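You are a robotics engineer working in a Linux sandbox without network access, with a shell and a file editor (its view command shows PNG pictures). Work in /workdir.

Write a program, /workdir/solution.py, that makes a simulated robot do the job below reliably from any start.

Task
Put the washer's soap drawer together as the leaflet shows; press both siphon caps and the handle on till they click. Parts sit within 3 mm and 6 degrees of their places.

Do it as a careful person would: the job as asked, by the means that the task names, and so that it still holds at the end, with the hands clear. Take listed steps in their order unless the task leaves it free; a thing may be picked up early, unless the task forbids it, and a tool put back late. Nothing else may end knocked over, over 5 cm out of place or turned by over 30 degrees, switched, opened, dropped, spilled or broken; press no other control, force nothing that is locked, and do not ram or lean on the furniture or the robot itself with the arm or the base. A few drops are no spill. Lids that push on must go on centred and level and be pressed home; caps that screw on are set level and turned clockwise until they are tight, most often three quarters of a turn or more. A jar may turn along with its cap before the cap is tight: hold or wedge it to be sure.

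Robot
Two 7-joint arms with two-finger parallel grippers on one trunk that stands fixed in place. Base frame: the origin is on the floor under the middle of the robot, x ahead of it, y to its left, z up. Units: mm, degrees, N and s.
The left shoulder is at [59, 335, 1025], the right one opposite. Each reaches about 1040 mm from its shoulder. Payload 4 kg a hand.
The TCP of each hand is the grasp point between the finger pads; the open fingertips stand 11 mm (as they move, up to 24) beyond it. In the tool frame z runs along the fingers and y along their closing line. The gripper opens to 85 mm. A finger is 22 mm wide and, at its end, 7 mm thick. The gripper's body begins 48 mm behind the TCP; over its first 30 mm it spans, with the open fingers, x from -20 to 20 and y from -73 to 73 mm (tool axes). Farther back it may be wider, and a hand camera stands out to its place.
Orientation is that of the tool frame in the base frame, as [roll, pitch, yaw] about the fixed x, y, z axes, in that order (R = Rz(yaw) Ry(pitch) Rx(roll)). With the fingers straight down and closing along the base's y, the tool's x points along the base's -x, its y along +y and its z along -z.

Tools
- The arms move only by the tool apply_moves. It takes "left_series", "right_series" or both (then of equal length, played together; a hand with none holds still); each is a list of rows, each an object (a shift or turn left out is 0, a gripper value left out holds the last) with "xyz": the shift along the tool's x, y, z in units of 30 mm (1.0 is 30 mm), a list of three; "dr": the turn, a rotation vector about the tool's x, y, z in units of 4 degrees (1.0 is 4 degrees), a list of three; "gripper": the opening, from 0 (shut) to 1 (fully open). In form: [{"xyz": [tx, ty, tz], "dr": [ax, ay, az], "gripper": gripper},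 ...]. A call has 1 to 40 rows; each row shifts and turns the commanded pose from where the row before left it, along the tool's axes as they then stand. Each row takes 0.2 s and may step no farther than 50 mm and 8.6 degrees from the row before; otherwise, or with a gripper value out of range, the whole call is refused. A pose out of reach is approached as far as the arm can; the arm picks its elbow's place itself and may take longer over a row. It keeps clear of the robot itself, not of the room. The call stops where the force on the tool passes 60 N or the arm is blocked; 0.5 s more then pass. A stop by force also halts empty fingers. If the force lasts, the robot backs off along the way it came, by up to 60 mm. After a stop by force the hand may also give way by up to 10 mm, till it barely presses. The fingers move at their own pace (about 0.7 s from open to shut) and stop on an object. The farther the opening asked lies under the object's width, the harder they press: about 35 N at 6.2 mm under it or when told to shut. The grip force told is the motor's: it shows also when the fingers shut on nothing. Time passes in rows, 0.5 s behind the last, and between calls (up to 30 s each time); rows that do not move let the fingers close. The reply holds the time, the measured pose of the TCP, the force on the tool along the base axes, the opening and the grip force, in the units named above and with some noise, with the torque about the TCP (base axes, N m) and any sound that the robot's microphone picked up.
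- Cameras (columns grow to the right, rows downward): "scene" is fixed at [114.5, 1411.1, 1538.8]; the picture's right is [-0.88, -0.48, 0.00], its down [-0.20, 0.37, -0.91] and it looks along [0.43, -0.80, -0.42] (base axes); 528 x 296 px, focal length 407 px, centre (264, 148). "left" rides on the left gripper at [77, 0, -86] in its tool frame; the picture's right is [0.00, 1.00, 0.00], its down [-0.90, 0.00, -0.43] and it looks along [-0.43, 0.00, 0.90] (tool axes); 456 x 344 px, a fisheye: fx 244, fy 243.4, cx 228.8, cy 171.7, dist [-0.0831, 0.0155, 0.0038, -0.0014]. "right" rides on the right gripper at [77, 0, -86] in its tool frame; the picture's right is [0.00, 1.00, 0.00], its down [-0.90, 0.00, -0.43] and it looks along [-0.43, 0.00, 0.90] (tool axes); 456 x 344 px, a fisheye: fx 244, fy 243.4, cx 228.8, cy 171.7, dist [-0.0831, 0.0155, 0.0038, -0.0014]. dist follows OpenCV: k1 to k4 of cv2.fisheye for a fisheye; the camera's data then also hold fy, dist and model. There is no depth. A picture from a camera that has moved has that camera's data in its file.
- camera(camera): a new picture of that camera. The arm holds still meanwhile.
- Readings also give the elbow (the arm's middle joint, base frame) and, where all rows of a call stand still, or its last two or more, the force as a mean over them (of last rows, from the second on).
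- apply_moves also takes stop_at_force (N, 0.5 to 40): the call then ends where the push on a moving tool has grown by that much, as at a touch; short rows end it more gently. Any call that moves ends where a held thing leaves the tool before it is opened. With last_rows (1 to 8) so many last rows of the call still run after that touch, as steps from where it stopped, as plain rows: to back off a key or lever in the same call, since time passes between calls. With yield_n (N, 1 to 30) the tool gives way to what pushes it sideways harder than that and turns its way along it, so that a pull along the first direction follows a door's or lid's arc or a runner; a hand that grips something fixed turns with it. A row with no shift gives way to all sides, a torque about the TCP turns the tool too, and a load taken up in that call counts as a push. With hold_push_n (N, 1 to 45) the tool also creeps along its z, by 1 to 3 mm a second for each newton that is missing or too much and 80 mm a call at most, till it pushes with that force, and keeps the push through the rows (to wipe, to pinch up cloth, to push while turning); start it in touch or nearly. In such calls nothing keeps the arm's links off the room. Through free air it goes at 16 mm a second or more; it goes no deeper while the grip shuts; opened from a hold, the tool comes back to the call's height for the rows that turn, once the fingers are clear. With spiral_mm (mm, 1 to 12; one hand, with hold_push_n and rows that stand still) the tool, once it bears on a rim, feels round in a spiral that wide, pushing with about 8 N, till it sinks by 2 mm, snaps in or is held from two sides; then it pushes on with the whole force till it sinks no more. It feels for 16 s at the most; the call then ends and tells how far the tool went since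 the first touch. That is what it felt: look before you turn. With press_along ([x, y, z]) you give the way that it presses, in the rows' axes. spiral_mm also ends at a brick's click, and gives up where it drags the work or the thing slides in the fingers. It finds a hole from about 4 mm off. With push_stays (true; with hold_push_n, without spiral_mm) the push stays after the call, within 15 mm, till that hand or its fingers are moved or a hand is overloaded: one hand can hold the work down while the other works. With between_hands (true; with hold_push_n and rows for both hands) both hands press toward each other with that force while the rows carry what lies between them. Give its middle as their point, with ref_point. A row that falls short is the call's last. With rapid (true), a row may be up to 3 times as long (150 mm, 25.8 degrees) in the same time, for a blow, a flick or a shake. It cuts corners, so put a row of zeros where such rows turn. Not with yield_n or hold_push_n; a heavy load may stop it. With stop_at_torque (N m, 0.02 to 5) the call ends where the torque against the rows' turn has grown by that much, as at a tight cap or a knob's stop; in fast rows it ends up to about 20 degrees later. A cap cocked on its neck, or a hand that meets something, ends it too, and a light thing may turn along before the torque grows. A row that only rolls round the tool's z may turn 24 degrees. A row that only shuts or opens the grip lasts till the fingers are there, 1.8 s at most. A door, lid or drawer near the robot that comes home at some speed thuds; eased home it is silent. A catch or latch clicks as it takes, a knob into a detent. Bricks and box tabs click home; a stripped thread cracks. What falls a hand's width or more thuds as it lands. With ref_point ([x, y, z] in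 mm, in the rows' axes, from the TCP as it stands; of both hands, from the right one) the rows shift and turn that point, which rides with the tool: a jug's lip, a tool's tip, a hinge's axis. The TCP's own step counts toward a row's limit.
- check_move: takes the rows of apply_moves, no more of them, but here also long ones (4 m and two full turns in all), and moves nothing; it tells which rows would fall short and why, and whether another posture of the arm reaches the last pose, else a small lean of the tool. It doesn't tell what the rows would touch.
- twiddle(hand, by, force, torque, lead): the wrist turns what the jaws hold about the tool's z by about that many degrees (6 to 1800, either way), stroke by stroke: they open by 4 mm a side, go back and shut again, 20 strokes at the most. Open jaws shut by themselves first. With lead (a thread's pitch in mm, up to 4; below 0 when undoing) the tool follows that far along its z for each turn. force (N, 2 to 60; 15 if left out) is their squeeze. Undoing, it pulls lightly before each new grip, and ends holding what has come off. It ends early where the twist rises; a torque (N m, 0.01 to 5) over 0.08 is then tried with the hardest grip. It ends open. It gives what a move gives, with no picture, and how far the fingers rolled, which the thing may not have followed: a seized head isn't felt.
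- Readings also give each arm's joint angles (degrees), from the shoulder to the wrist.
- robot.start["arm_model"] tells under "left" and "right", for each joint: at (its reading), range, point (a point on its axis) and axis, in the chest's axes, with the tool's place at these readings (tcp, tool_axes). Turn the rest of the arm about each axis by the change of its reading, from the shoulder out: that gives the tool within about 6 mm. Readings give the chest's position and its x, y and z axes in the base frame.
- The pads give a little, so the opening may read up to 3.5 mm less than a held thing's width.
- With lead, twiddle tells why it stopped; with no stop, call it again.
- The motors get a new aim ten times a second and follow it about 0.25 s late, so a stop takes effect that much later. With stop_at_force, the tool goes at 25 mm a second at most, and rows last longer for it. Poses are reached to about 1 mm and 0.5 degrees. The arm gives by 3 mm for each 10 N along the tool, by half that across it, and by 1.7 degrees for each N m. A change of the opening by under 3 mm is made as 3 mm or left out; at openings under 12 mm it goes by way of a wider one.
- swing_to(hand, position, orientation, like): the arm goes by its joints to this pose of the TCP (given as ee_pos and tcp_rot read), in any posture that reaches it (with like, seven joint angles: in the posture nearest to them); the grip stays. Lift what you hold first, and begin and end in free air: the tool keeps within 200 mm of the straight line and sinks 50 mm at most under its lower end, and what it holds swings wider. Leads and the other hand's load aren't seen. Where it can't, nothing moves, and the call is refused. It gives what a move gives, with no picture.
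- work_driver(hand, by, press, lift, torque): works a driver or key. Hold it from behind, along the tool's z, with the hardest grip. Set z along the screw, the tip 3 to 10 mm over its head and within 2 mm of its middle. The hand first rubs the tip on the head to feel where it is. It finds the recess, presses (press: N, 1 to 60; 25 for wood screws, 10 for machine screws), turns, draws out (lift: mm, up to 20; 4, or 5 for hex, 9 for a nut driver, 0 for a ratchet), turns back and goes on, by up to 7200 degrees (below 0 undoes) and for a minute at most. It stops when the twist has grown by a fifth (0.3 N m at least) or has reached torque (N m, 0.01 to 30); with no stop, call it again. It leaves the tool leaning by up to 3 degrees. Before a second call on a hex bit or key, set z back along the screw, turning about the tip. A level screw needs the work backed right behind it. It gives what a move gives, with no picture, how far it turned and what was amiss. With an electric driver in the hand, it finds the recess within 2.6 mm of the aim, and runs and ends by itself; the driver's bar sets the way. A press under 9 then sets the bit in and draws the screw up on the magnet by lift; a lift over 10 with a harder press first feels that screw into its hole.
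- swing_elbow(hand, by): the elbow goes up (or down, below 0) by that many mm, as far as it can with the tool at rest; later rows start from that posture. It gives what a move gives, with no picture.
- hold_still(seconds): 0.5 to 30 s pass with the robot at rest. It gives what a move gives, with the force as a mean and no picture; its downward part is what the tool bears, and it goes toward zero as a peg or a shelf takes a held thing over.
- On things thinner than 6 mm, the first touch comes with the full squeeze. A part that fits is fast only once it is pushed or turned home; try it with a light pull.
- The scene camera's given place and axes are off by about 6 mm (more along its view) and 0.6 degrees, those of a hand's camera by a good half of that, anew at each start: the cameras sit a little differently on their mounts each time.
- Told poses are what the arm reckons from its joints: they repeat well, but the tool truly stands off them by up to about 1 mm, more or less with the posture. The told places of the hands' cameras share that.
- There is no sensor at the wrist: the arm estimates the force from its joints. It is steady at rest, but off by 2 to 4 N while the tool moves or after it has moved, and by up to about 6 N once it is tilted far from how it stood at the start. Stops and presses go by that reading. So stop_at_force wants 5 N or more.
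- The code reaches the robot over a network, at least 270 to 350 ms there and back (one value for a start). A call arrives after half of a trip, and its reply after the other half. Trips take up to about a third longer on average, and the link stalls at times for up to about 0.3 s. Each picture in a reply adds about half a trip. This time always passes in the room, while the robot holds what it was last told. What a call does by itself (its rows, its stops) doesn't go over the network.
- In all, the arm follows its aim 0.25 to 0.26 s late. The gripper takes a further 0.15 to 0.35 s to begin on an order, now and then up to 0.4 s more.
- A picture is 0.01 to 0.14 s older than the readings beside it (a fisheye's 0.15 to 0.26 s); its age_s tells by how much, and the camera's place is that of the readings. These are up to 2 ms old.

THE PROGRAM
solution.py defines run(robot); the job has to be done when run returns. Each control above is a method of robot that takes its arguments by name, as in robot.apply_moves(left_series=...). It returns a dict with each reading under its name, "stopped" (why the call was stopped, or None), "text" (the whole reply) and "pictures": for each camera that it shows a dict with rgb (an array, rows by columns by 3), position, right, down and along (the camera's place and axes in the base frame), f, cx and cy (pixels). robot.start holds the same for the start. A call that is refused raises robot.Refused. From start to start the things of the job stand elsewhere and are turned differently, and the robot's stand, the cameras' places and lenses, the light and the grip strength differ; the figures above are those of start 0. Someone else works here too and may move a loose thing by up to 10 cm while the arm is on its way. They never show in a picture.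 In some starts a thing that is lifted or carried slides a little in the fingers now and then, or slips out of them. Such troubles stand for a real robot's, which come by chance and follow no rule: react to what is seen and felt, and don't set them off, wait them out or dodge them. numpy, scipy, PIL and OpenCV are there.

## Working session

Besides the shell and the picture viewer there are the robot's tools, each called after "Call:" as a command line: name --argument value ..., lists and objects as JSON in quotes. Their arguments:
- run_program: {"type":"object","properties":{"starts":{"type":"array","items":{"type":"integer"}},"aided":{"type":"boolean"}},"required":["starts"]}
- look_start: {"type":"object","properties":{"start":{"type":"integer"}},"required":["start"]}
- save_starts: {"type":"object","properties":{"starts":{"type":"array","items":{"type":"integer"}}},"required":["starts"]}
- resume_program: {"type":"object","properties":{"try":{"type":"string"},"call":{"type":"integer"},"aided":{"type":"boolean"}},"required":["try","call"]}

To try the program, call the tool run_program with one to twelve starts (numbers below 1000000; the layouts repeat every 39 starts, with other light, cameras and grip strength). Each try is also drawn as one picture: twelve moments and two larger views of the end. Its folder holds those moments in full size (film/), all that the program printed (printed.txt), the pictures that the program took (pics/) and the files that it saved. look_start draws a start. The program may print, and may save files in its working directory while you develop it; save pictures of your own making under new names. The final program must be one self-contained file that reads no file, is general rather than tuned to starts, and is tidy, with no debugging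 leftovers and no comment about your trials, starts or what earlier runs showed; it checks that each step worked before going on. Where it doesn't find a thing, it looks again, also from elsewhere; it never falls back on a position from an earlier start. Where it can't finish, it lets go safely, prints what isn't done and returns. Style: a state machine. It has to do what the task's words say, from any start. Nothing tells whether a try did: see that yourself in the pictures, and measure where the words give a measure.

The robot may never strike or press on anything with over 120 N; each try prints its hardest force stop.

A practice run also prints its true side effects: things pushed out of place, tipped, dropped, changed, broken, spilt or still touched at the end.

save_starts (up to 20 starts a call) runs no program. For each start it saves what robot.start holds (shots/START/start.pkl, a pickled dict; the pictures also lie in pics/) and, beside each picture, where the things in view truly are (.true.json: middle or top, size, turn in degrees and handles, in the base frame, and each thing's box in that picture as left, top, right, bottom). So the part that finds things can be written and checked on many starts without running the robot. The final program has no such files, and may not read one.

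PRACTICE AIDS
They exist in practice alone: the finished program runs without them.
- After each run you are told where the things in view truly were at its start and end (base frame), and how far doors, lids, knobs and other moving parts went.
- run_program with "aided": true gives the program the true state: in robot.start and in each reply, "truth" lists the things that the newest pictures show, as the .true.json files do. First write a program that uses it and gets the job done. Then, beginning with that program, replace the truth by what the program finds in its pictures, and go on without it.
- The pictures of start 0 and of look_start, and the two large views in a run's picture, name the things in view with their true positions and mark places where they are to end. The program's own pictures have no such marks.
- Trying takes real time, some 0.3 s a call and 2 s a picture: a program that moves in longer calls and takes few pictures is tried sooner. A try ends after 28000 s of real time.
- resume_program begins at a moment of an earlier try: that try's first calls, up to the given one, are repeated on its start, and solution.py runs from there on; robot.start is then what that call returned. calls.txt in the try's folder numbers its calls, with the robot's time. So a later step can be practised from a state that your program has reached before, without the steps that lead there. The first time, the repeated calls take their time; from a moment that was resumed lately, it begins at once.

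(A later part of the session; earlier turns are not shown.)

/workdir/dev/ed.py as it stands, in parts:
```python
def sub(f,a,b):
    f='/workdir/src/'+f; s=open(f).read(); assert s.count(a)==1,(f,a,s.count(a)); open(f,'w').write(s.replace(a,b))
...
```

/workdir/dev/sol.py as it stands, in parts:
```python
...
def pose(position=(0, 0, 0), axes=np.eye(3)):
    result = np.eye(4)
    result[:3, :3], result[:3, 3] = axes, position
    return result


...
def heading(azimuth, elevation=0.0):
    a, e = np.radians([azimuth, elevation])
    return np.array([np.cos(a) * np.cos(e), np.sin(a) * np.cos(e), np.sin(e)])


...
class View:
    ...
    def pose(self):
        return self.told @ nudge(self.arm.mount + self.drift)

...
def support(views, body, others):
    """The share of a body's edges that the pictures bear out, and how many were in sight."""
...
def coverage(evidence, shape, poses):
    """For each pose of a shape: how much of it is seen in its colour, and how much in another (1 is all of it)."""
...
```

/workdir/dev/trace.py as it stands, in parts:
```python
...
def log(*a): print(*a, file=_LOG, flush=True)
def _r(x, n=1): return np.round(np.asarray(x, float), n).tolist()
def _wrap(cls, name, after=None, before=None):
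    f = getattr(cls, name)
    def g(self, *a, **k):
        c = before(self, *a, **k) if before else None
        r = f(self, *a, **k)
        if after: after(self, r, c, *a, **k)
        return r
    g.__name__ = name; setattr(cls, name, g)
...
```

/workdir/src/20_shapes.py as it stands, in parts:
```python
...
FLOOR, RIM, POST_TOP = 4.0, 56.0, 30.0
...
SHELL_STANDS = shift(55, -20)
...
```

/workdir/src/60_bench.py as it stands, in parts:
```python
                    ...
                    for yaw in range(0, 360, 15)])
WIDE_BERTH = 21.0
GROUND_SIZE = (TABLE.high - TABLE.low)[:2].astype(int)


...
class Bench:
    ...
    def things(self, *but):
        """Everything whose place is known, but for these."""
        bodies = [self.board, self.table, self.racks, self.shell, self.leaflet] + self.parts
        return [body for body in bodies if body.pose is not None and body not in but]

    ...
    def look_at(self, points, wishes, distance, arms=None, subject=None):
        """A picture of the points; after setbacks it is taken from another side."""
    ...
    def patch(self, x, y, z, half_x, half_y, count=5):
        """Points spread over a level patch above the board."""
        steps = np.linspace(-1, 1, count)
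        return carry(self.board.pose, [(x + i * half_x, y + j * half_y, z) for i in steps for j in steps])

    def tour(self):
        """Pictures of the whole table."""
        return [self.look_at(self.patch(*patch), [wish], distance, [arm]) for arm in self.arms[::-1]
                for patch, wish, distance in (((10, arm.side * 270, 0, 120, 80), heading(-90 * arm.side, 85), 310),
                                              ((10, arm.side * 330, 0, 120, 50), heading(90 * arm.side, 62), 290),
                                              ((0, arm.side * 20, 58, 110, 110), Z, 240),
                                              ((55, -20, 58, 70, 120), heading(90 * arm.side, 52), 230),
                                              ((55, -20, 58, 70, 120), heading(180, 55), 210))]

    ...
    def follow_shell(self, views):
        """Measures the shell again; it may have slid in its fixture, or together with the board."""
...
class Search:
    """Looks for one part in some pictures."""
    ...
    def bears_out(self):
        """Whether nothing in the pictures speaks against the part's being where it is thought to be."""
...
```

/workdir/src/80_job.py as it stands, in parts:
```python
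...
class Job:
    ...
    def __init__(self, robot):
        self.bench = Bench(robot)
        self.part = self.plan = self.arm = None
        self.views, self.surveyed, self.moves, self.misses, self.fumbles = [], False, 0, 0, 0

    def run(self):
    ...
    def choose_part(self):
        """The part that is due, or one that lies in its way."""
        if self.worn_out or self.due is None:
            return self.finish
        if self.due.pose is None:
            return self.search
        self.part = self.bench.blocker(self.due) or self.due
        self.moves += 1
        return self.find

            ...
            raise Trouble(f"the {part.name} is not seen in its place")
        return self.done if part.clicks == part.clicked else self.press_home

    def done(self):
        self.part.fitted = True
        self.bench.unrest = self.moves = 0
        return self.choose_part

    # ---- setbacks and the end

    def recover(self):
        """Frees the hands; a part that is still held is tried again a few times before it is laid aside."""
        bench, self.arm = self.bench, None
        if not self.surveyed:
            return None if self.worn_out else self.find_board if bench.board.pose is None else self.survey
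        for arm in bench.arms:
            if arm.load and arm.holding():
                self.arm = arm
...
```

```bash
cd /workdir/dev; for s in 24 7; do grep -B14 -A8 "not seen in its place" ../runs/039_start$s/log.txt | sed 's/\.0\([],]\)/\1/g; s/head pan.*//' | cut -c1-220; echo; done
```

```text
== take [short divider] t=662 cpu=163 views=49 call=256
   call r 7 {'stop_at_force': 10} F [1, 1, 2] open 14.1 0.0  
   call r 3  F [1, 1, 2] open 4.1 33.7  
   call r 7 {'stop_at_force': 11} F [1, 0, -2] open 4.1 32.9  
== aim [short divider] t=672 cpu=163 views=49 call=261
  gauge short divider 0.92 moved [-0.2, -0.1, 0.8, -0.2, 0, 0.5] to place [2.4, -0.2, 70, -0.2, -8.4, 0.7] shell [-0, -0, 0, 0, -0, 0] [-0.4, 0.7, 0.2] [49, 50]
== fit [short divider] t=686 cpu=168 views=51 call=267
   call r 3  F [2, 1, 2] open 4.1 32.7 [1.3, 0.4, 63.5, 0.3, -8.3, 0.1] 
   call r 3  F [1, 1, 1] open 4.1 33.2 [1.9, 0.4, 63.5, 0.1, -7.8, 0.1] 
   call r 23 {'stop_at_force': 12} F [-1, 0, 1] open 4.1 33.3 [-0.4, -0.8, 43.9, -0.2, 0.3, 0.2] 
   call r 17 {'stop_at_force': 14} F [-2, 1, 3] open 4.1 32.6 [0.1, -0, 0.9, -0.1, 0.1, 0.2] 
== release [short divider] t=703 cpu=168 views=51 call=271
== check [short divider] t=711 cpu=168 views=51 call=275
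  gauge short divider 0.86 moved [0.9, 1.1, -2.4, 1.4, -0.3, 0.8] to place [0.9, 1.1, -2.4, 1.4, -0.4, 0.8] shell [-0, 0, 0.1, 0, 0, 0] [-0.4, 0.8, -2.6] [51, 52]
!! check: the short divider is not seen in its place
== recover [short divider] t=711 cpu=171 views=53 call=277
== choose_part [short divider] t=711 cpu=171 views=53 call=277
== find [short divider] t=711 cpu=171 views=53 call=277
  spot short divider False [21.3, -70.6, 36.1]  [0.51] [-0.4, 0.8, -2.6] [53]
== look_round [short divider] t=734 cpu=174 views=54 call=284
  spot short divider True [21.5, -70.9, 38.9] [0, -0, -1] [0.09, 0.03, 0.78, 0.77, 0.77, 0.78, 0.49, 0.33] [-0.2, 0.6, 0.2] [53, 54, 55, 56]
== size_up [short divider] t=766 cpu=199 views=57 call=295
== done [short divider] t=766 cpu=204 views=57 call=295

  reach [0.94] [-0, -0.5, 0.3, 0.3, 0.1, -0] [-1, -0.4, 0.1]
== take [gel flap] t=881 cpu=181 views=68 call=337
   call r 7 {'stop_at_force': 10} F [2, -0, -1] open 14.4 0.0  
   call r 3  F [2, -1, -0] open 4.0 23.9  
   call r 7 {'stop_at_force': 11} F [1, 2, -0] open 4.0 24.6  
== aim [gel flap] t=892 cpu=181 views=68 call=342
  gauge gel flap 0.89 moved [-0.2, 1.2, -0.3, 0.5, 0.1, -0.5] to place [-2.2, 1.2, 68.5, 0.3, 8.1, -0.5] shell [0, -0.1, -0, -0, -0, 0] [-1, -1.2, 0.3] [68, 69]
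== fit [gel flap] t=904 cpu=185 views=70 call=348
   call r 3  F [-1, 0, 1] open 4.0 24.1 [-2.8, -0.4, 62.9, -0.2, 8.2, -0] 
   call r 23 {'stop_at_force': 12} F [0, 0, -1] open 4.0 24.3 [-0.2, -0.4, 43.3, -0.1, 0.1, -0.1] 
   call r 17 {'stop_at_force': 14} F [0, 1, 4] open 4.0 24.4 [-0.1, -0.3, 0.8, -0.1, 0, -0.1] 
== release [gel flap] t=920 cpu=185 views=70 call=351
== check [gel flap] t=927 cpu=185 views=70 call=355
  gauge gel flap 0.73 moved [-0.7, -1.3, -2.6, -0.2, 0.5, 1] to place [-0.7, -1.3, -2.6, -0.2, 0.5, 1] shell [0, -0, 0.1, -0, -0, 0] [-1, -1.4, -3.7] [70, 71]
!! check: the gel flap is not seen in its place
== recover [gel flap] t=927 cpu=187 views=72 call=357
== choose_part [gel flap] t=927 cpu=187 views=72 call=357
== find [gel flap] t=927 cpu=187 views=72 call=357
  spot gel flap True [88.2, 16.8, 37.7] [0, 0.02, -1] [0.86] [-0.9, -3.1, -1] [72]
== size_up [gel flap] t=943 cpu=190 views=73 call=362
== done [gel flap] t=943 cpu=191 views=73 call=362
== choose_part [gel flap] t=943 cpu=191 views=73 call=362
== find [softener cover] t=943 cpu=191 views=73 call=362
```

```bash
cd /workdir/dev; cat > e.py <<'E'
from ed import *
sub('80_job.py','''        if self.worn_out or self.due is None:
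            return self.finish
''','''        if self.worn_out or self.due is None:
            return self.finish if self.worn_out or self.inspected else self.inspect
''')
sub('80_job.py','''        self.views, self.surveyed, self.moves, self.misses, self.fumbles = [], False, 0, 0, 0
''','''        self.views, self.surveyed, self.inspected = [], False, False
        self.moves = self.misses = self.fumbles = 0
''')
sub('80_job.py','''    # ---- setbacks and the end
''','''    def inspect(self):
        """Looks the whole drawer over; a part that has been moved from its place is due again."""
        bench, self.inspected = self.bench, True
        views = [bench.look_at(bench.patch(*DRAWER_TOP), [heading(azimuth, 65)], 230) for azimuth in (90, -90)]
        bench.follow_shell(views)
        for part in bench.parts:
            part.fitted = part.clicked or Search(bench, part, views).bears_out()
        return self.choose_part

    # ---- setbacks and the end
''')
sub('60_bench.py','''WIDE_BERTH = 21.0
''','''WIDE_BERTH = 21.0
DRAWER_TOP = (*SHELL_STANDS[:2, 3], RIM, 70, 120)
''')
sub('60_bench.py','''                                              ((55, -20, 58, 70, 120), heading(90 * arm.side, 52), 230),
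                                              ((55, -20, 58, 70, 120), heading(180, 55), 210))]''','''                                              (DRAWER_TOP, heading(90 * arm.side, 52), 230),
                                              (DRAWER_TOP, heading(180, 55), 210))]''')
sub('60_bench.py','''((0, arm.side * 20, 58, 110, 110), Z, 240)''','''((0, arm.side * 20, RIM, 110, 110), Z, 240)''')
E
python3 e.py; grep -n "RIM\b.*=\|SHELL_STANDS =" ../src/20_shapes.py; cat >> trace.py <<'E'
def _bears(s, r, c):
    p, views = s.part, [e.view for e in s.evidence]
    if len(views) > 1: log('  bears', p.name, r, _r(support(views, p, s.bench.things(p)), 2), _r(np.ravel(coverage(s.evidence, p.shape, p.pose[None])), 2))
_wrap(Search, 'bears_out', _bears)
E
python3 build.py trace.py; sed -n '/^# -.* the things/,$p' ../src/20_shapes.py | head -5
```

```text
191:FLOOR, RIM, POST_TOP = 4.0, 56.0, 30.0
217:SHELL_STANDS = shift(55, -20)
```

Call:
run_program --starts '[41,43,45,47,49,50,51,52,53,54,55,56]' --aided true

```text
start 41: the program ran to its end; ended at 2135 s after 760 calls; force stops 0; side effects: none; picture: runs/042_start41/film.png
truly, at the start (base frame, mm): long divider middle [528.0, -70.0, 785.0], turned -90.0 degrees; short divider middle [713.0, -260.0, 784.0], turned -90.0 degrees; gel flap middle [713.0, -340.0, 784.0], turned -90.0 degrees; sieve middle [613.0, -260.0, 784.0], turned -90.0 degrees; short divider middle [613.0, -340.0, 784.0], turned -90.0 degrees; softener cover middle [533.0, 176.0, 763.0], turned -90.0 degrees; front panel middle [678.0, 250.0, 790.0], turned 180.0 degrees; siphon cap middle [560.0, -289.0, 761.0], turned -13.0 degrees; siphon cap middle [498.0, -422.0, 751.0], turned -52.0 degrees; drawer handle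 middle [729.0, 304.0, 753.0], turned -13.0 degrees; soap drawer job board middle [628.0, -50.0, 752.0], turned -90.0 degrees; soap drawer shell middle [683.0, -66.0, 778.0], turned -90.0 degrees
truly, at the end (base frame, mm): long divider middle [682.0, -67.0, 789.0], turned -90.0 degrees; short divider middle [648.0, -47.0, 788.0], turned -90.0 degrees; gel flap middle [713.0, -340.0, 784.0], turned -90.0 degrees; sieve middle [618.0, -262.0, 784.0], turned -90.0 degrees; short divider middle [648.0, -117.0, 788.0], turned -90.0 degrees; softener cover middle [533.0, 176.0, 763.0], turned -90.0 degrees; front panel middle [678.0, 250.0, 790.0], turned 180.0 degrees; siphon cap middle [648.0, -82.0, 775.0], turned -8.0 degrees; siphon cap middle [648.0, -17.0, 775.0], turned -30.0 degrees; drawer handle middle [729.0, 304.0, 753.0], turned -13.0 degrees
take: the fingers met something on the way to the siphon cap
take: the fingers met something on the way to the siphon cap
take_stock: the sieve is nowhere to be seen
take_stock: the sieve is nowhere to be seen
take_stock: the sieve is nowhere to be seen
take_stock: the sieve is nowhere to be seen
take_stock: the sieve is nowhere to be seen
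take_stock: the sieve is nowhere to be seen
take_stock: the sieve is nowhere to be seen
take_stock: the sieve is nowhere to be seen
take_stock: the sieve is nowhere to be seen
take_stock: the sieve is nowhere to be seen
Not done: sieve, gel flap, softener cover, front panel, handle

start 43: the program ran to its end; ended at 2252 s after 876 calls; force stops 0; side effects: none; picture: runs/042_start43/film.png
truly, at the start (base frame, mm): long divider middle [428.0, 30.0, 785.0], turned -90.0 degrees; short divider middle [613.0, -160.0, 784.0], turned -90.0 degrees; gel flap middle [613.0, -240.0, 784.0], turned -90.0 degrees; sieve middle [513.0, -160.0, 784.0], turned -90.0 degrees; short divider middle [513.0, -240.0, 784.0], turned -90.0 degrees; softener cover middle [433.0, 276.0, 763.0], turned -90.0 degrees; front panel middle [578.0, 350.0, 790.0], turned 180.0 degrees; siphon cap middle [477.0, 9.0, 761.0], turned 36.0 degrees; siphon cap middle [468.0, -314.0, 751.0], turned -104.0 degrees; drawer handle middle [498.0, 278.0, 758.0], turned -91.0 degrees; soap drawer shell middle [583.0, 34.0, 778.0], turned -90.0 degrees; soap drawer job board middle [528.0, 50.0, 752.0], turned -90.0 degrees; soap drawer leaflet middle [785.0, 50.0, 873.0], turned -90.0 degrees
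truly, at the end (base frame, mm): long divider middle [583.0, 29.0, 789.0], turned -90.0 degrees; short divider middle [549.0, 49.0, 788.0], turned 90.0 degrees; gel flap middle [618.0, 70.0, 788.0], turned 90.0 degrees; sieve middle [617.0, -56.0, 788.0], turned -90.0 degrees; short divider middle [549.0, -21.0, 788.0], turned -90.0 degrees; softener cover middle [550.0, 99.0, 813.0], turned -90.0 degrees; front panel middle [583.0, 158.0, 790.0], turned -180.0 degrees; siphon cap middle [549.0, 79.0, 775.0], turned -83.0 degrees; siphon cap middle [549.0, 14.0, 775.0], turned 150.0 degrees; drawer handle middle [583.0, 177.0, 795.0], turned -180.0 degrees
reach: the siphon cap is not where it was
take_stock: the long divider is nowhere to be seen
take_stock: the long divider is nowhere to be seen
take_stock: the long divider is nowhere to be seen
take_stock: the long divider is nowhere to be seen
take_stock: the long divider is nowhere to be seen
take_stock: the long divider is nowhere to be seen
take_stock: the long divider is nowhere to be seen
take_stock: the long divider is nowhere to be seen
take_stock: the long divider is nowhere to be seen
take_stock: the long divider is nowhere to be seen
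Not done: long divider

start 45: the program ran to its end; ended at 2318 s after 868 calls; force stops 0; side effects: none; picture: runs/042_start45/film.png
truly, at the start (base frame, mm): long divider middle [428.0, 80.0, 785.0], turned -90.0 degrees; short divider middle [613.0, -110.0, 784.0], turned -90.0 degrees; gel flap middle [613.0, -190.0, 784.0], turned -90.0 degrees; sieve middle [513.0, -110.0, 784.0], turned -90.0 degrees; short divider middle [513.0, -190.0, 784.0], turned -90.0 degrees; softener cover middle [458.0, 280.0, 763.0], turned 90.0 degrees; front panel middle [578.0, 400.0, 790.0], turned 180.0 degrees; siphon cap middle [529.0, -260.0, 751.0], turned 160.0 degrees; siphon cap middle [419.0, -226.0, 761.0], turned 10.0 degrees; drawer handle middle [605.0, 343.0, 758.0], turned 5.0 degrees; soap drawer shell middle [583.0, 84.0, 778.0], turned -90.0 degrees; soap drawer job board middle [528.0, 100.0, 752.0], turned -90.0 degrees
truly, at the end (base frame, mm): long divider middle [583.0, 84.0, 789.0], turned -89.0 degrees; short divider middle [549.0, 103.0, 788.0], turned 91.0 degrees; gel flap middle [617.0, 124.0, 788.0], turned 90.0 degrees; sieve middle [618.0, -1.0, 788.0], turned -90.0 degrees; short divider middle [549.0, 33.0, 788.0], turned -89.0 degrees; softener cover middle [549.0, 153.0, 813.0], turned -89.0 degrees; front panel middle [583.0, 212.0, 790.0], turned -180.0 degrees; siphon cap middle [549.0, 68.0, 775.0], turned -60.0 degrees; siphon cap middle [549.0, 133.0, 775.0], turned -11.0 degrees; drawer handle middle [583.0, 231.0, 795.0], turned 0.0 degrees
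check: the short divider is not seen in its place
reach: the short divider is not where it was
take_stock: the long divider is nowhere to be seen
take_stock: the long divider is nowhere to be seen
take_stock: the long divider is nowhere to be seen
take_stock: the long divider is nowhere to be seen
take_stock: the long divider is nowhere to be seen
take_stock: the long divider is nowhere to be seen
take_stock: the long divider is nowhere to be seen
take_stock: the long divider is nowhere to be seen
take_stock: the long divider is nowhere to be seen
take_stock: the long divider is nowhere to be seen
Not done: long divider

start 47: the program ran to its end; ended at 2798 s after 1066 calls; force stops 0; side effects: none; picture: runs/042_start47/film.png
truly, at the start (base frame, mm): long divider middle [528.0, 30.0, 785.0], turned -90.0 degrees; short divider middle [713.0, -160.0, 784.0], turned -90.0 degrees; gel flap middle [713.0, -240.0, 784.0], turned -90.0 degrees; sieve middle [613.0, -160.0, 784.0], turned -90.0 degrees; short divider middle [613.0, -240.0, 784.0], turned -90.0 degrees; softener cover middle [555.0, 223.0, 763.0], turned 4.0 degrees; front panel middle [678.0, 350.0, 790.0], turned 180.0 degrees; siphon cap middle [591.0, -281.0, 761.0], turned 134.0 degrees; siphon cap middle [649.0, -210.0, 761.0], turned 18.0 degrees; drawer handle middle [588.0, 299.0, 758.0], turned -13.0 degrees; soap drawer job board middle [628.0, 50.0, 752.0], turned -90.0 degrees; soap drawer shell middle [683.0, 34.0, 778.0], turned -90.0 degrees
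truly, at the end (base frame, mm): long divider middle [684.0, 28.0, 789.0], turned -90.0 degrees; short divider middle [650.0, 49.0, 788.0], turned -91.0 degrees; gel flap middle [718.0, 69.0, 788.0], turned 90.0 degrees; sieve middle [718.0, -56.0, 788.0], turned -90.0 degrees; short divider middle [650.0, -21.0, 788.0], turned -91.0 degrees; softener cover middle [651.0, 99.0, 813.0], turned -90.0 degrees; front panel middle [685.0, 158.0, 790.0], turned 180.0 degrees; siphon cap middle [650.0, 79.0, 775.0], turned 72.0 degrees; siphon cap middle [650.0, 14.0, 775.0], turned 106.0 degrees; drawer handle middle [685.0, 177.0, 795.0], turned 0.0 degrees
check: the siphon cap is not seen in its place
take: the short divider left the fingers
reach: the short divider is not where it was
back_out: the sieve does not go in
reach: the handle is not where it was
aim: the handle left the fingers
take_stock: the long divider is nowhere to be seen
take_stock: the long divider is nowhere to be seen
take_stock: the long divider is nowhere to be seen
take_stock: the long divider is nowhere to be seen
take_stock: the long divider is nowhere to be seen
take_stock: the long divider is nowhere to be seen
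take_stock: the long divider is nowhere to be seen
take_stock: the long divider is nowhere to be seen
take_stock: the long divider is nowhere to be seen
take_stock: the long divider is nowhere to be seen
Not done: long divider

start 49: the program ran to its end; ended at 2676 s after 1042 calls; force stops 0; side effects: none; picture: runs/042_start49/film.png
truly, at the start (base frame, mm): long divider middle [378.0, -70.0, 785.0], turned -90.0 degrees; short divider middle [563.0, -260.0, 784.0], turned -90.0 degrees; gel flap middle [563.0, -340.0, 784.0], turned -90.0 degrees; sieve middle [463.0, -260.0, 784.0], turned -90.0 degrees; short divider middle [463.0, -340.0, 784.0], turned -90.0 degrees; softener cover middle [381.0, 116.0, 763.0], turned -151.0 degrees; front panel middle [528.0, 250.0, 790.0], turned 180.0 degrees; siphon cap middle [339.0, -119.0, 761.0], turned 176.0 degrees; siphon cap middle [356.0, -414.0, 751.0], turned 108.0 degrees; drawer handle middle [373.0, 208.0, 758.0], turned 19.0 degrees; soap drawer shell middle [533.0, -66.0, 778.0], turned -90.0 degrees; soap drawer job board middle [478.0, -50.0, 752.0], turned -90.0 degrees; soap drawer leaflet middle [735.0, -50.0, 873.0], turned -90.0 degrees
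truly, at the end (base frame, mm): long divider middle [533.0, -66.0, 789.0], turned -89.0 degrees; short divider middle [499.0, -47.0, 788.0], turned -90.0 degrees; gel flap middle [566.0, -27.0, 788.0], turned -90.0 degrees; sieve middle [568.0, -152.0, 788.0], turned -90.0 degrees; short divider middle [499.0, -117.0, 788.0], turned -89.0 degrees; softener cover middle [498.0, 3.0, 813.0], turned -89.0 degrees; front panel middle [531.0, 62.0, 790.0], turned -179.0 degrees; siphon cap middle [499.0, -82.0, 775.0], turned -17.0 degrees; siphon cap middle [498.0, -17.0, 775.0], turned 90.0 degrees; drawer handle middle [531.0, 81.0, 795.0], turned -179.0 degrees
check: the short divider is not seen in its place
aim: the gel flap left the fingers
pass_on: the gel flap left the fingers
back_out: the gel flap does not go in
back_out: the gel flap does not go in
take_stock: the long divider is nowhere to be seen
take_stock: the long divider is nowhere to be seen
take_stock: the long divider is nowhere to be seen
take_stock: the long divider is nowhere to be seen
take_stock: the long divider is nowhere to be seen
take_stock: the long divider is nowhere to be seen
take_stock: the long divider is nowhere to be seen
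take_stock: the long divider is nowhere to be seen
take_stock: the long divider is nowhere to be seen
take_stock: the long divider is nowhere to be seen
Not done: long divider

start 50: the program ran to its end; ended at 1095 s after 467 calls; force stops 0; side effects: none; picture: runs/042_start50/film.png
truly, at the start (base frame, mm): long divider middle [428.0, -20.0, 785.0], turned -90.0 degrees; short divider middle [613.0, -210.0, 784.0], turned -90.0 degrees; gel flap middle [613.0, -290.0, 784.0], turned -90.0 degrees; sieve middle [513.0, -210.0, 784.0], turned -90.0 degrees; short divider middle [513.0, -290.0, 784.0], turned -90.0 degrees; softener cover middle [433.0, 226.0, 763.0], turned -90.0 degrees; front panel middle [578.0, 300.0, 790.0], turned 180.0 degrees; siphon cap middle [533.0, -333.0, 760.0], turned -25.0 degrees; siphon cap middle [394.0, -287.0, 761.0], turned -17.0 degrees; drawer handle middle [546.0, 171.0, 758.0], turned 155.0 degrees; soap drawer shell middle [583.0, -16.0, 778.0], turned -90.0 degrees; soap drawer job board middle [528.0, 0.0, 752.0], turned -90.0 degrees; soap drawer leaflet middle [785.0, 0.0, 873.0], turned -90.0 degrees
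truly, at the end (base frame, mm): long divider middle [584.0, -21.0, 789.0], turned -90.0 degrees; short divider middle [550.0, -1.0, 788.0], turned -90.0 degrees; gel flap middle [618.0, 19.0, 788.0], turned -90.0 degrees; sieve middle [617.0, -106.0, 788.0], turned -90.0 degrees; short divider middle [550.0, -71.0, 788.0], turned -90.0 degrees; softener cover middle [550.0, 49.0, 813.0], turned -90.0 degrees; front panel middle [584.0, 108.0, 790.0], turned -180.0 degrees; siphon cap middle [550.0, -36.0, 775.0], turned 13.0 degrees; drawer handle middle [584.0, 126.0, 795.0], turned -180.0 degrees
The drawer is put together.

start 51: the program ran to its end; ended at 2429 s after 933 calls; force stops 0; side effects: none; picture: runs/042_start51/film.png
truly, at the start (base frame, mm): long divider middle [378.0, 30.0, 785.0], turned -90.0 degrees; short divider middle [563.0, -160.0, 784.0], turned -90.0 degrees; gel flap middle [563.0, -240.0, 784.0], turned -90.0 degrees; sieve middle [463.0, -160.0, 784.0], turned -90.0 degrees; short divider middle [463.0, -240.0, 784.0], turned -90.0 degrees; softener cover middle [371.0, 378.0, 761.0], turned -178.0 degrees; front panel middle [528.0, 350.0, 790.0], turned 180.0 degrees; siphon cap middle [431.0, 165.0, 761.0], turned -85.0 degrees; siphon cap middle [427.0, -200.0, 761.0], turned -119.0 degrees; drawer handle middle [492.0, 271.0, 758.0], turned -139.0 degrees; soap drawer shell middle [533.0, 34.0, 778.0], turned -90.0 degrees; soap drawer job board middle [478.0, 50.0, 752.0], turned -90.0 degrees; soap drawer leaflet middle [735.0, 50.0, 873.0], turned -90.0 degrees
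truly, at the end (base frame, mm): long divider middle [533.0, 34.0, 789.0], turned -90.0 degrees; short divider middle [499.0, 53.0, 788.0], turned -89.0 degrees; gel flap middle [567.0, 74.0, 788.0], turned 91.0 degrees; sieve middle [567.0, -51.0, 788.0], turned -90.0 degrees; short divider middle [500.0, -17.0, 788.0], turned -90.0 degrees; softener cover middle [499.0, 103.0, 813.0], turned -90.0 degrees; front panel middle [533.0, 162.0, 790.0], turned -180.0 degrees; siphon cap middle [499.0, 83.0, 775.0], turned -30.0 degrees; siphon cap middle [500.0, 18.0, 775.0], turned 15.0 degrees; drawer handle middle [533.0, 181.0, 795.0], turned -180.0 degrees
back_out: the short divider does not go in
check: the short divider is not seen in its place
choose_grip: there is no way to take the sieve
take_stock: the long divider is nowhere to be seen
take_stock: the long divider is nowhere to be seen
take_stock: the long divider is nowhere to be seen
take_stock: the long divider is nowhere to be seen
take_stock: the long divider is nowhere to be seen
take_stock: the long divider is nowhere to be seen
take_stock: the long divider is nowhere to be seen
take_stock: the long divider is nowhere to be seen
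take_stock: the long divider is nowhere to be seen
take_stock: the long divider is nowhere to be seen
Not done: long divider

start 52: the program ran to its end; ended at 1409 s after 570 calls; force stops 0; side effects: none; picture: runs/042_start52/film.png
truly, at the start (base frame, mm): long divider middle [428.0, -20.0, 785.0], turned -90.0 degrees; short divider middle [613.0, -210.0, 784.0], turned -90.0 degrees; gel flap middle [613.0, -290.0, 784.0], turned -90.0 degrees; sieve middle [513.0, -210.0, 784.0], turned -90.0 degrees; short divider middle [513.0, -290.0, 784.0], turned -90.0 degrees; softener cover middle [453.0, 210.0, 763.0], turned -179.0 degrees; front panel middle [578.0, 300.0, 790.0], turned 180.0 degrees; siphon cap middle [398.0, -332.0, 761.0], turned -41.0 degrees; siphon cap middle [485.0, -85.0, 761.0], turned -33.0 degrees; drawer handle middle [588.0, 210.0, 770.0], turned 0.0 degrees; soap drawer shell middle [583.0, -16.0, 778.0], turned -90.0 degrees; soap drawer job board middle [528.0, 0.0, 752.0], turned -90.0 degrees; soap drawer leaflet middle [785.0, 0.0, 873.0], turned -90.0 degrees
truly, at the end (base frame, mm): long divider middle [584.0, -21.0, 789.0], turned -90.0 degrees; short divider middle [550.0, -2.0, 788.0], turned -90.0 degrees; gel flap middle [617.0, 19.0, 788.0], turned -90.0 degrees; sieve middle [617.0, -106.0, 788.0], turned -90.0 degrees; short divider middle [550.0, -71.0, 788.0], turned -90.0 degrees; softener cover middle [550.0, 47.0, 813.0], turned -90.0 degrees; front panel middle [584.0, 108.0, 790.0], turned -180.0 degrees; siphon cap middle [550.0, 29.0, 775.0], turned 124.0 degrees; siphon cap middle [550.0, -36.0, 775.0], turned 25.0 degrees; drawer handle middle [584.0, 126.0,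 795.0], turned -180.0 degrees
check: the siphon cap is not seen in its place
The drawer is put together.

start 53: the program ran to its end; ended at 1239 s after 494 calls; force stops 0; side effects: none; picture: runs/042_start53/film.png
truly, at the start (base frame, mm): long divider middle [378.0, -120.0, 785.0], turned -90.0 degrees; short divider middle [563.0, -310.0, 784.0], turned -90.0 degrees; gel flap middle [563.0, -390.0, 784.0], turned -90.0 degrees; sieve middle [463.0, -310.0, 784.0], turned -90.0 degrees; short divider middle [463.0, -390.0, 784.0], turned -90.0 degrees; softener cover middle [380.0, 172.0, 763.0], turned 165.0 degrees; front panel middle [528.0, 200.0, 790.0], turned 180.0 degrees; siphon cap middle [397.0, -474.0, 751.0], turned 165.0 degrees; siphon cap middle [512.0, -339.0, 761.0], turned -19.0 degrees; drawer handle middle [488.0, 77.0, 758.0], turned -55.0 degrees; soap drawer shell middle [533.0, -116.0, 778.0], turned -90.0 degrees; soap drawer leaflet middle [735.0, -100.0, 873.0], turned -90.0 degrees; soap drawer job board middle [478.0, -100.0, 752.0], turned -90.0 degrees
truly, at the end (base frame, mm): long divider middle [533.0, -121.0, 789.0], turned -90.0 degrees; short divider middle [499.0, -101.0, 788.0], turned -89.0 degrees; gel flap middle [568.0, -80.0, 788.0], turned -89.0 degrees; sieve middle [568.0, -206.0, 788.0], turned -89.0 degrees; short divider middle [499.0, -171.0, 788.0], turned -90.0 degrees; softener cover middle [499.0, -51.0, 813.0], turned -90.0 degrees; front panel middle [532.0, 8.0, 790.0], turned -180.0 degrees; siphon cap middle [499.0, -136.0, 775.0], turned -139.0 degrees; drawer handle middle [532.0, 27.0, 795.0], turned -180.0 degrees
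check: the handle is not seen in its place
The drawer is put together.

start 54: the program ran to its end; ended at 2066 s after 834 calls; force stops 0; side effects: none; picture: runs/042_start54/film.png
truly, at the start (base frame, mm): long divider middle [528.0, -20.0, 785.0], turned -90.0 degrees; short divider middle [713.0, -210.0, 784.0], turned -90.0 degrees; gel flap middle [713.0, -290.0, 784.0], turned -90.0 degrees; sieve middle [613.0, -210.0, 784.0], turned -90.0 degrees; short divider middle [613.0, -290.0, 784.0], turned -90.0 degrees; softener cover middle [535.0, 169.0, 763.0], turned -69.0 degrees; front panel middle [678.0, 300.0, 790.0], turned 180.0 degrees; siphon cap middle [582.0, -362.0, 751.0], turned -89.0 degrees; siphon cap middle [493.0, -172.0, 761.0], turned 147.0 degrees; drawer handle middle [552.0, 315.0, 758.0], turned -109.0 degrees; soap drawer job board middle [628.0, 0.0, 752.0], turned -90.0 degrees; soap drawer shell middle [683.0, -16.0, 778.0], turned -90.0 degrees
truly, at the end (base frame, mm): long divider middle [683.0, -21.0, 789.0], turned -90.0 degrees; short divider middle [649.0, -1.0, 788.0], turned -89.0 degrees; gel flap middle [717.0, 20.0, 788.0], turned -89.0 degrees; sieve middle [717.0, -105.0, 788.0], turned -90.0 degrees; short divider middle [649.0, -71.0, 788.0], turned -89.0 degrees; softener cover middle [649.0, 49.0, 813.0], turned -90.0 degrees; front panel middle [682.0, 108.0, 790.0], turned -180.0 degrees; siphon cap middle [649.0, 29.0, 775.0], turned 59.0 degrees; siphon cap middle [649.0, -36.0, 775.0], turned 1.0 degrees; drawer handle middle [682.0, 127.0, 795.0], turned -180.0 degrees
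check: the short divider is not seen in its place
take_stock: the long divider is nowhere to be seen
take_stock: the long divider is nowhere to be seen
take_stock: the long divider is nowhere to be seen
take_stock: the long divider is nowhere to be seen
take_stock: the long divider is nowhere to be seen
take_stock: the long divider is nowhere to be seen
take_stock: the long divider is nowhere to be seen
take_stock: the long divider is nowhere to be seen
take_stock: the long divider is nowhere to be seen
take_stock: the long divider is nowhere to be seen
Not done: long divider

start 55: the program ran to its end; ended at 2794 s after 972 calls; force stops 0; side effects: none; picture: runs/042_start55/film.png
truly, at the start (base frame, mm): long divider middle [478.0, 30.0, 785.0], turned -90.0 degrees; short divider middle [663.0, -160.0, 784.0], turned -90.0 degrees; gel flap middle [663.0, -240.0, 784.0], turned -90.0 degrees; sieve middle [563.0, -160.0, 784.0], turned -90.0 degrees; short divider middle [563.0, -240.0, 784.0], turned -90.0 degrees; softener cover middle [487.0, 342.0, 763.0], turned 98.0 degrees; front panel middle [628.0, 350.0, 790.0], turned 180.0 degrees; siphon cap middle [695.0, -320.0, 751.0], turned -119.0 degrees; siphon cap middle [660.0, -198.0, 761.0], turned 0.0 degrees; drawer handle middle [524.0, 224.0, 758.0], turned -163.0 degrees; soap drawer job board middle [578.0, 50.0, 752.0], turned -90.0 degrees; soap drawer shell middle [633.0, 34.0, 778.0], turned -90.0 degrees
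truly, at the end (base frame, mm): long divider middle [633.0, 29.0, 789.0], turned -90.0 degrees; short divider middle [599.0, 49.0, 788.0], turned -90.0 degrees; gel flap middle [667.0, 69.0, 788.0], turned -89.0 degrees; sieve middle [667.0, -55.0, 788.0], turned -90.0 degrees; short divider middle [599.0, -21.0, 788.0], turned -90.0 degrees; softener cover middle [598.0, 98.0, 813.0], turned -89.0 degrees; front panel middle [632.0, 158.0, 790.0], turned -180.0 degrees; siphon cap middle [599.0, 14.0, 775.0], turned 125.0 degrees; siphon cap middle [599.0, 79.0, 775.0], turned 19.0 degrees; drawer handle middle [632.0, 177.0, 795.0], turned -180.0 degrees
take_stock: the long divider is nowhere to be seen
take_stock: the long divider is nowhere to be seen
take_stock: the long divider is nowhere to be seen
take_stock: the long divider is nowhere to be seen
take_stock: the long divider is nowhere to be seen
take_stock: the long divider is nowhere to be seen
take_stock: the long divider is nowhere to be seen
take_stock: the long divider is nowhere to be seen
take_stock: the long divider is nowhere to be seen
take_stock: the long divider is nowhere to be seen
Not done: long divider

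start 56: the program ran to its end; ended at 1256 s after 524 calls; force stops 0; side effects: none; picture: runs/042_start56/film.png
truly, at the start (base frame, mm): long divider middle [478.0, -70.0, 785.0], turned -90.0 degrees; short divider middle [663.0, -260.0, 784.0], turned -90.0 degrees; gel flap middle [663.0, -340.0, 784.0], turned -90.0 degrees; sieve middle [563.0, -260.0, 784.0], turned -90.0 degrees; short divider middle [563.0, -340.0, 784.0], turned -90.0 degrees; softener cover middle [469.0, 159.0, 763.0], turned -99.0 degrees; front panel middle [628.0, 250.0, 790.0], turned 180.0 degrees; siphon cap middle [582.0, -406.0, 756.0], turned -135.0 degrees; siphon cap middle [532.0, -170.0, 761.0], turned 90.0 degrees; drawer handle middle [598.0, 155.0, 767.0], turned 64.0 degrees; soap drawer job board middle [578.0, -50.0, 752.0], turned -90.0 degrees; soap drawer shell middle [633.0, -66.0, 778.0], turned -90.0 degrees
truly, at the end (base frame, mm): long divider middle [633.0, -72.0, 789.0], turned -90.0 degrees; short divider middle [600.0, -51.0, 788.0], turned -90.0 degrees; gel flap middle [667.0, -31.0, 788.0], turned -89.0 degrees; sieve middle [667.0, -156.0, 788.0], turned -90.0 degrees; short divider middle [600.0, -121.0, 788.0], turned -91.0 degrees; softener cover middle [599.0, -2.0, 813.0], turned -90.0 degrees; front panel middle [634.0, 58.0, 790.0], turned 180.0 degrees; siphon cap middle [600.0, -86.0, 775.0], turned -178.0 degrees; siphon cap middle [600.0, -21.0, 775.0], turned -107.0 degrees; drawer handle middle [635.0, 77.0, 795.0], turned 180.0 degrees
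check: the short divider is not seen in its place
The drawer is put together.
```

```bash
cd /workdir/dev; grep -h "bears" ../runs/042_*/log.txt | awk '{k=$2; a[k]=a[k] " " $(NF-3) $(NF-1) $NF} END{for(k in a) print k, a[k]}' | cut -c1-700; ./lg 042_start41 "== find .siphon" 230 | head -70
```

```text
sieve  [0.54,[0.34,0.32] [0.76,[0.25,0.45] [0.39,[0.31,0.41] [0.64,[0.26,0.46] [0.79,[0.33,0.4] [0.72,[0.23,0.37] [0.62,[0.29,0.43] [0.66,[0.29,0.37] [0.68,[0.35,0.41] [0.76,[0.33,0.34] [0.68,[0.32,0.38]
front  [0.89,[0.26,0.0] [0.27,[0.21,0.01] [0.66,[0.27,0.0] [0.24,[0.22,0.01] [0.19,[0.21,0.01] [0.94,[0.26,0.0] [0.82,[0.29,0.0] [0.25,[0.26,0.03] [0.66,[0.29,0.0] [0.69,[0.28,0.0] [0.92,[0.3,0.0]
short  [0.51,[0.46,0.07] [0.26,[0.55,0.21] [0.53,[0.4,0.11] [0.82,[0.54,0.22] [0.6,[0.5,0.08] [0.78,[0.51,0.24] [0.54,[0.48,0.05] [0.35,[0.51,0.17] [0.68,[0.35,0.11] [0.81,[0.51,0.23] [0.54,[0.39,0.05] [0.78,[0.43,0.21] [0.7,[0.4,0.1] [0.56,[0.48,0.24] [0.4,[0.48,0.07] [0.74,[0.56,0.19] [0.53,[0.42,0.12] [0.34,[0.52,0.24] [0.64,[0.49,0.03] [0.82,[0.54,0.23] [0.31,[0.39,0.08] [0.4,[0.47,0.27]
long  [0.79,[0.0,0.11] [0.8,[0.0,0.08] [0.61,[0.0,0.12] [0.65,[0.0,0.1] [0.72,[0.0,0.03] [0.49,[0.0,0.05] [0.81,[0.0,0.19] [0.46,[0.0,0.03] [0.63,[0.0,0.06] [0.75,[0.0,0.09] [0.33,[0.0,0.05]
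softener  [0.85,[0.88,0.0] [0.64,[0.83,0.01] [0.76,[0.86,0.0] [0.79,[0.88,0.0] [0.87,[0.87,0.0] [0.82,[0.84,0.01] [0.81,[0.86,0.01] [0.78,[0.88,0.0] [0.75,[0.86,0.01] [0.74,[0.88,0.0] [0.71,[0.85,0.01]
gel  [0.62,[0.73,0.06] [0.74,[0.72,0.08] [0.76,[0.64,0.13] [0.85,[0.73,0.08] [0.93,[0.7,0.08] [0.72,[0.53,0.19] [0.74,[0.65,0.1] [0.32,[0.77,0.08] [0.3,[0.73,0.1] [0.68,[0.74,0.05] [0.72,[0.73,0.04]
== find [siphon cap] t=84 cpu=76 views=12 call=39
  spot siphon cap True [-129.8, -371.6, 1] [0.15, 0.99, 0.01] [0.88] [-0.1, 0.4, 0.1] [12, 13]
  bore 12 0.0
  bore 13 1.0
  plan right shift w 22.0 tilts [30, 60] slack [3, 23] room [8, 8] to [-100, -300, -0]
== reach [siphon cap] t=125 cpu=80 views=14 call=45
  reach [0.87] [-0, -0.1, 0.2, -0, 0.1, 0] [-0.2, 0.5, 0.1]
   call r 7 s11 F [0, -1, 1] open 21.6 23.2  
== find [siphon cap] t=184 cpu=81 views=15 call=67
  spot siphon cap True [-101.4, -299.2, 19] [0.01, 0, -1] [0.92] [0.3, 0.8, 0.1] [15, 16]
  bore 15 1.0
  bore 16 1.0
  plan right final w 22.0 tilts [1, 0] slack [21, 25] room [8, 6.8] to [21, 30, 6]
== reach [siphon cap] t=198 cpu=85 views=17 call=73
  reach [0.87] [0.4, -0.4, 0.2, 0, -0.3, -0] [0.4, 0.3, 0.2]
   call r 7 s11 F [-1, -3, -0] open 21.6 22.7  
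== aim [siphon cap] t=222 cpu=85 views=18 call=82
  gauge siphon cap 0.68 moved [1.3, -0.3, -0.1, -0.4, -1.9, 0.1] to place [0.6, 0.1, 35.6, -0.4, -2.1, 0.2] shell [0, -0, 0.1, 0, -0, 0] [-0.4, 0.6, 0.5] [18, 19]
== fit [siphon cap] t=237 cpu=94 views=20 call=88
   call r 3  F [-1, -0, -0] open 21.6 23.0 [0.1, 0.6, 30.4, 0, -0.3, 0.2] 
   call r 12 s12 F [3, -4, 1] open 21.6 22.9 [0.1, 0.3, 15.8, -0.2, -0.5, 0.2] 
   call r 8 s14 F [1, -1, 2] open 21.6 22.9 [-0.2, 0.9, 1.4, -0.1, -0.5, 0.2] 
== press [siphon cap] t=252 cpu=94 views=20 call=91
   call r 3  F [-1, -2, 7] open 21.6 22.7 [-0.1, 0.9, 1.2, -0.1, -0.5, 0.2] 
   call r 3  F [-0, -1, 10] open 21.6 22.8 [0, 0.9, 1.1, -0, -0.6, 0.2] 
   call r 3  F [-0, -1, 13] open 21.6 23.8 [0.1, 0.9, 1, 0.1, -0.8, 0.2] 
   call r 3  F [-2, -2, 16] open 21.6 22.5 [-0.5, 1.1, 0, 0, -0.9, 0.2] heard: snap
== check [siphon cap] t=267 cpu=94 views=20 call=100
  gauge siphon cap 0.68 moved [0.3, -0.4, -0.8, -0, -0.2, 0] to place [0.3, -0.3, -0.8, 0, -0.2, 0] shell [-0, -0, 0, -0, -0, -0] [0, 0.4, 0.1] [20, 21]
== find [siphon cap] t=267 cpu=97 views=22 call=102
  spot siphon cap True [-67.7, -239, 11.1] [0, 1, 0] [0.84] [0.1, 0, 0.1] [22, 23]
  bore 22 0.0
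  bore 23 0.2
  bore 22 0.0
  bore 23 0.2
  bore 24 0.12
  bore 25 1.0
  plan right shift w 22.0 tilts [12, 12] slack [23, 24] room [8, 8] to [-81, -250, 11]
== reach [siphon cap] t=309 cpu=119 views=26 call=118
  reach [0.84] [0.3, -0.2, -0.1, -0.1, -0.5, -0] [0.1, 0.2, 0.2]
   call r 7 s11 F [-1, -0, -1] open 22.1 23.3  
== find [siphon cap] t=368 cpu=121 views=27 call=136
  spot siphon cap True [-100.8, -255.4, 10.8] [0, 1, -0] [0.9] [-0.1, 0.6, -0.1] [27, 28]
  bore 27 0.0
  bore 28 1.0
  plan left shift w 22.0 tilts [39, 52] slack [6, 26] room [8, 8] to [-100, -250, -0]
== reach [siphon cap] t=378 cpu=126 views=29 call=142
  reach [0.82] [-0.2, -0.2, -0.6, -0.1, 0.7, -0] [0.5, 0.7, 0]
   call l 7 s11 F [1, 2, 0] open 22.1 23.0  
== find [siphon cap] t=428 cpu=127 views=30 call=162
  spot siphon cap False [-100.2, -249.7, 19.4]  [0] [-44.4, -80.7, 8.4] [30, 31]
== look_round [siphon cap] t=448 cpu=129 views=32 call=171
  spot siphon cap True [-54.9, -168.8, 10.9] [0.1, 0.99, 0.01] [0, 0.83, 0.83, 0.87, 0.89, 0.83, 0.84] [0.9, 0.2, -0.1] [30, 31, 32, 33]
== find [siphon cap] t=467 cpu=137 views=35 call=180
  spot siphon cap True [-55.7, -169.4, 10.9] [0.1, 0.99, -0.02] [0.92] [0, -0.4, -0] [35, 36]
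  bore 35 0.0
  bore 36 0.26
  bore 35 0.0
  bore 36 0.33
  bore 37 0.53
  bore 38 1.0
  plan right shift w 22.0 tilts [37, 52] slack [4, 24] room [8, 8] to [-100, -300, -0]
== reach [siphon cap] t=499 cpu=143 views=39 call=192
  reach [0.88] [-0.1, -0.3, -0.4, -0.1, 0.2, -0] [0.3, -0, 0.2]
   call r 7 s10 F [2, 1, -1] open 31.7 0.1  stopped in row 6 (right hand): FORCE
   short right [10.5, 0.3] goal [568, -226, 778] [0.33, 0.5, -0.8] model [408, 84, 24, -144] q [-33, 52, -39, 114, -37, 6, 104] elbow [332, -515, 1287]
!! take: the fingers met something on the way to the siphon cap
== find [siphon cap] t=527 cpu=144 views=40 call=203
  spot siphon cap True [-55.2, -168.9, 11] [0, 1, -0.01] [0.86] [0.5, 0.1, 0] [40, 41]
  bore 40 0.0
```

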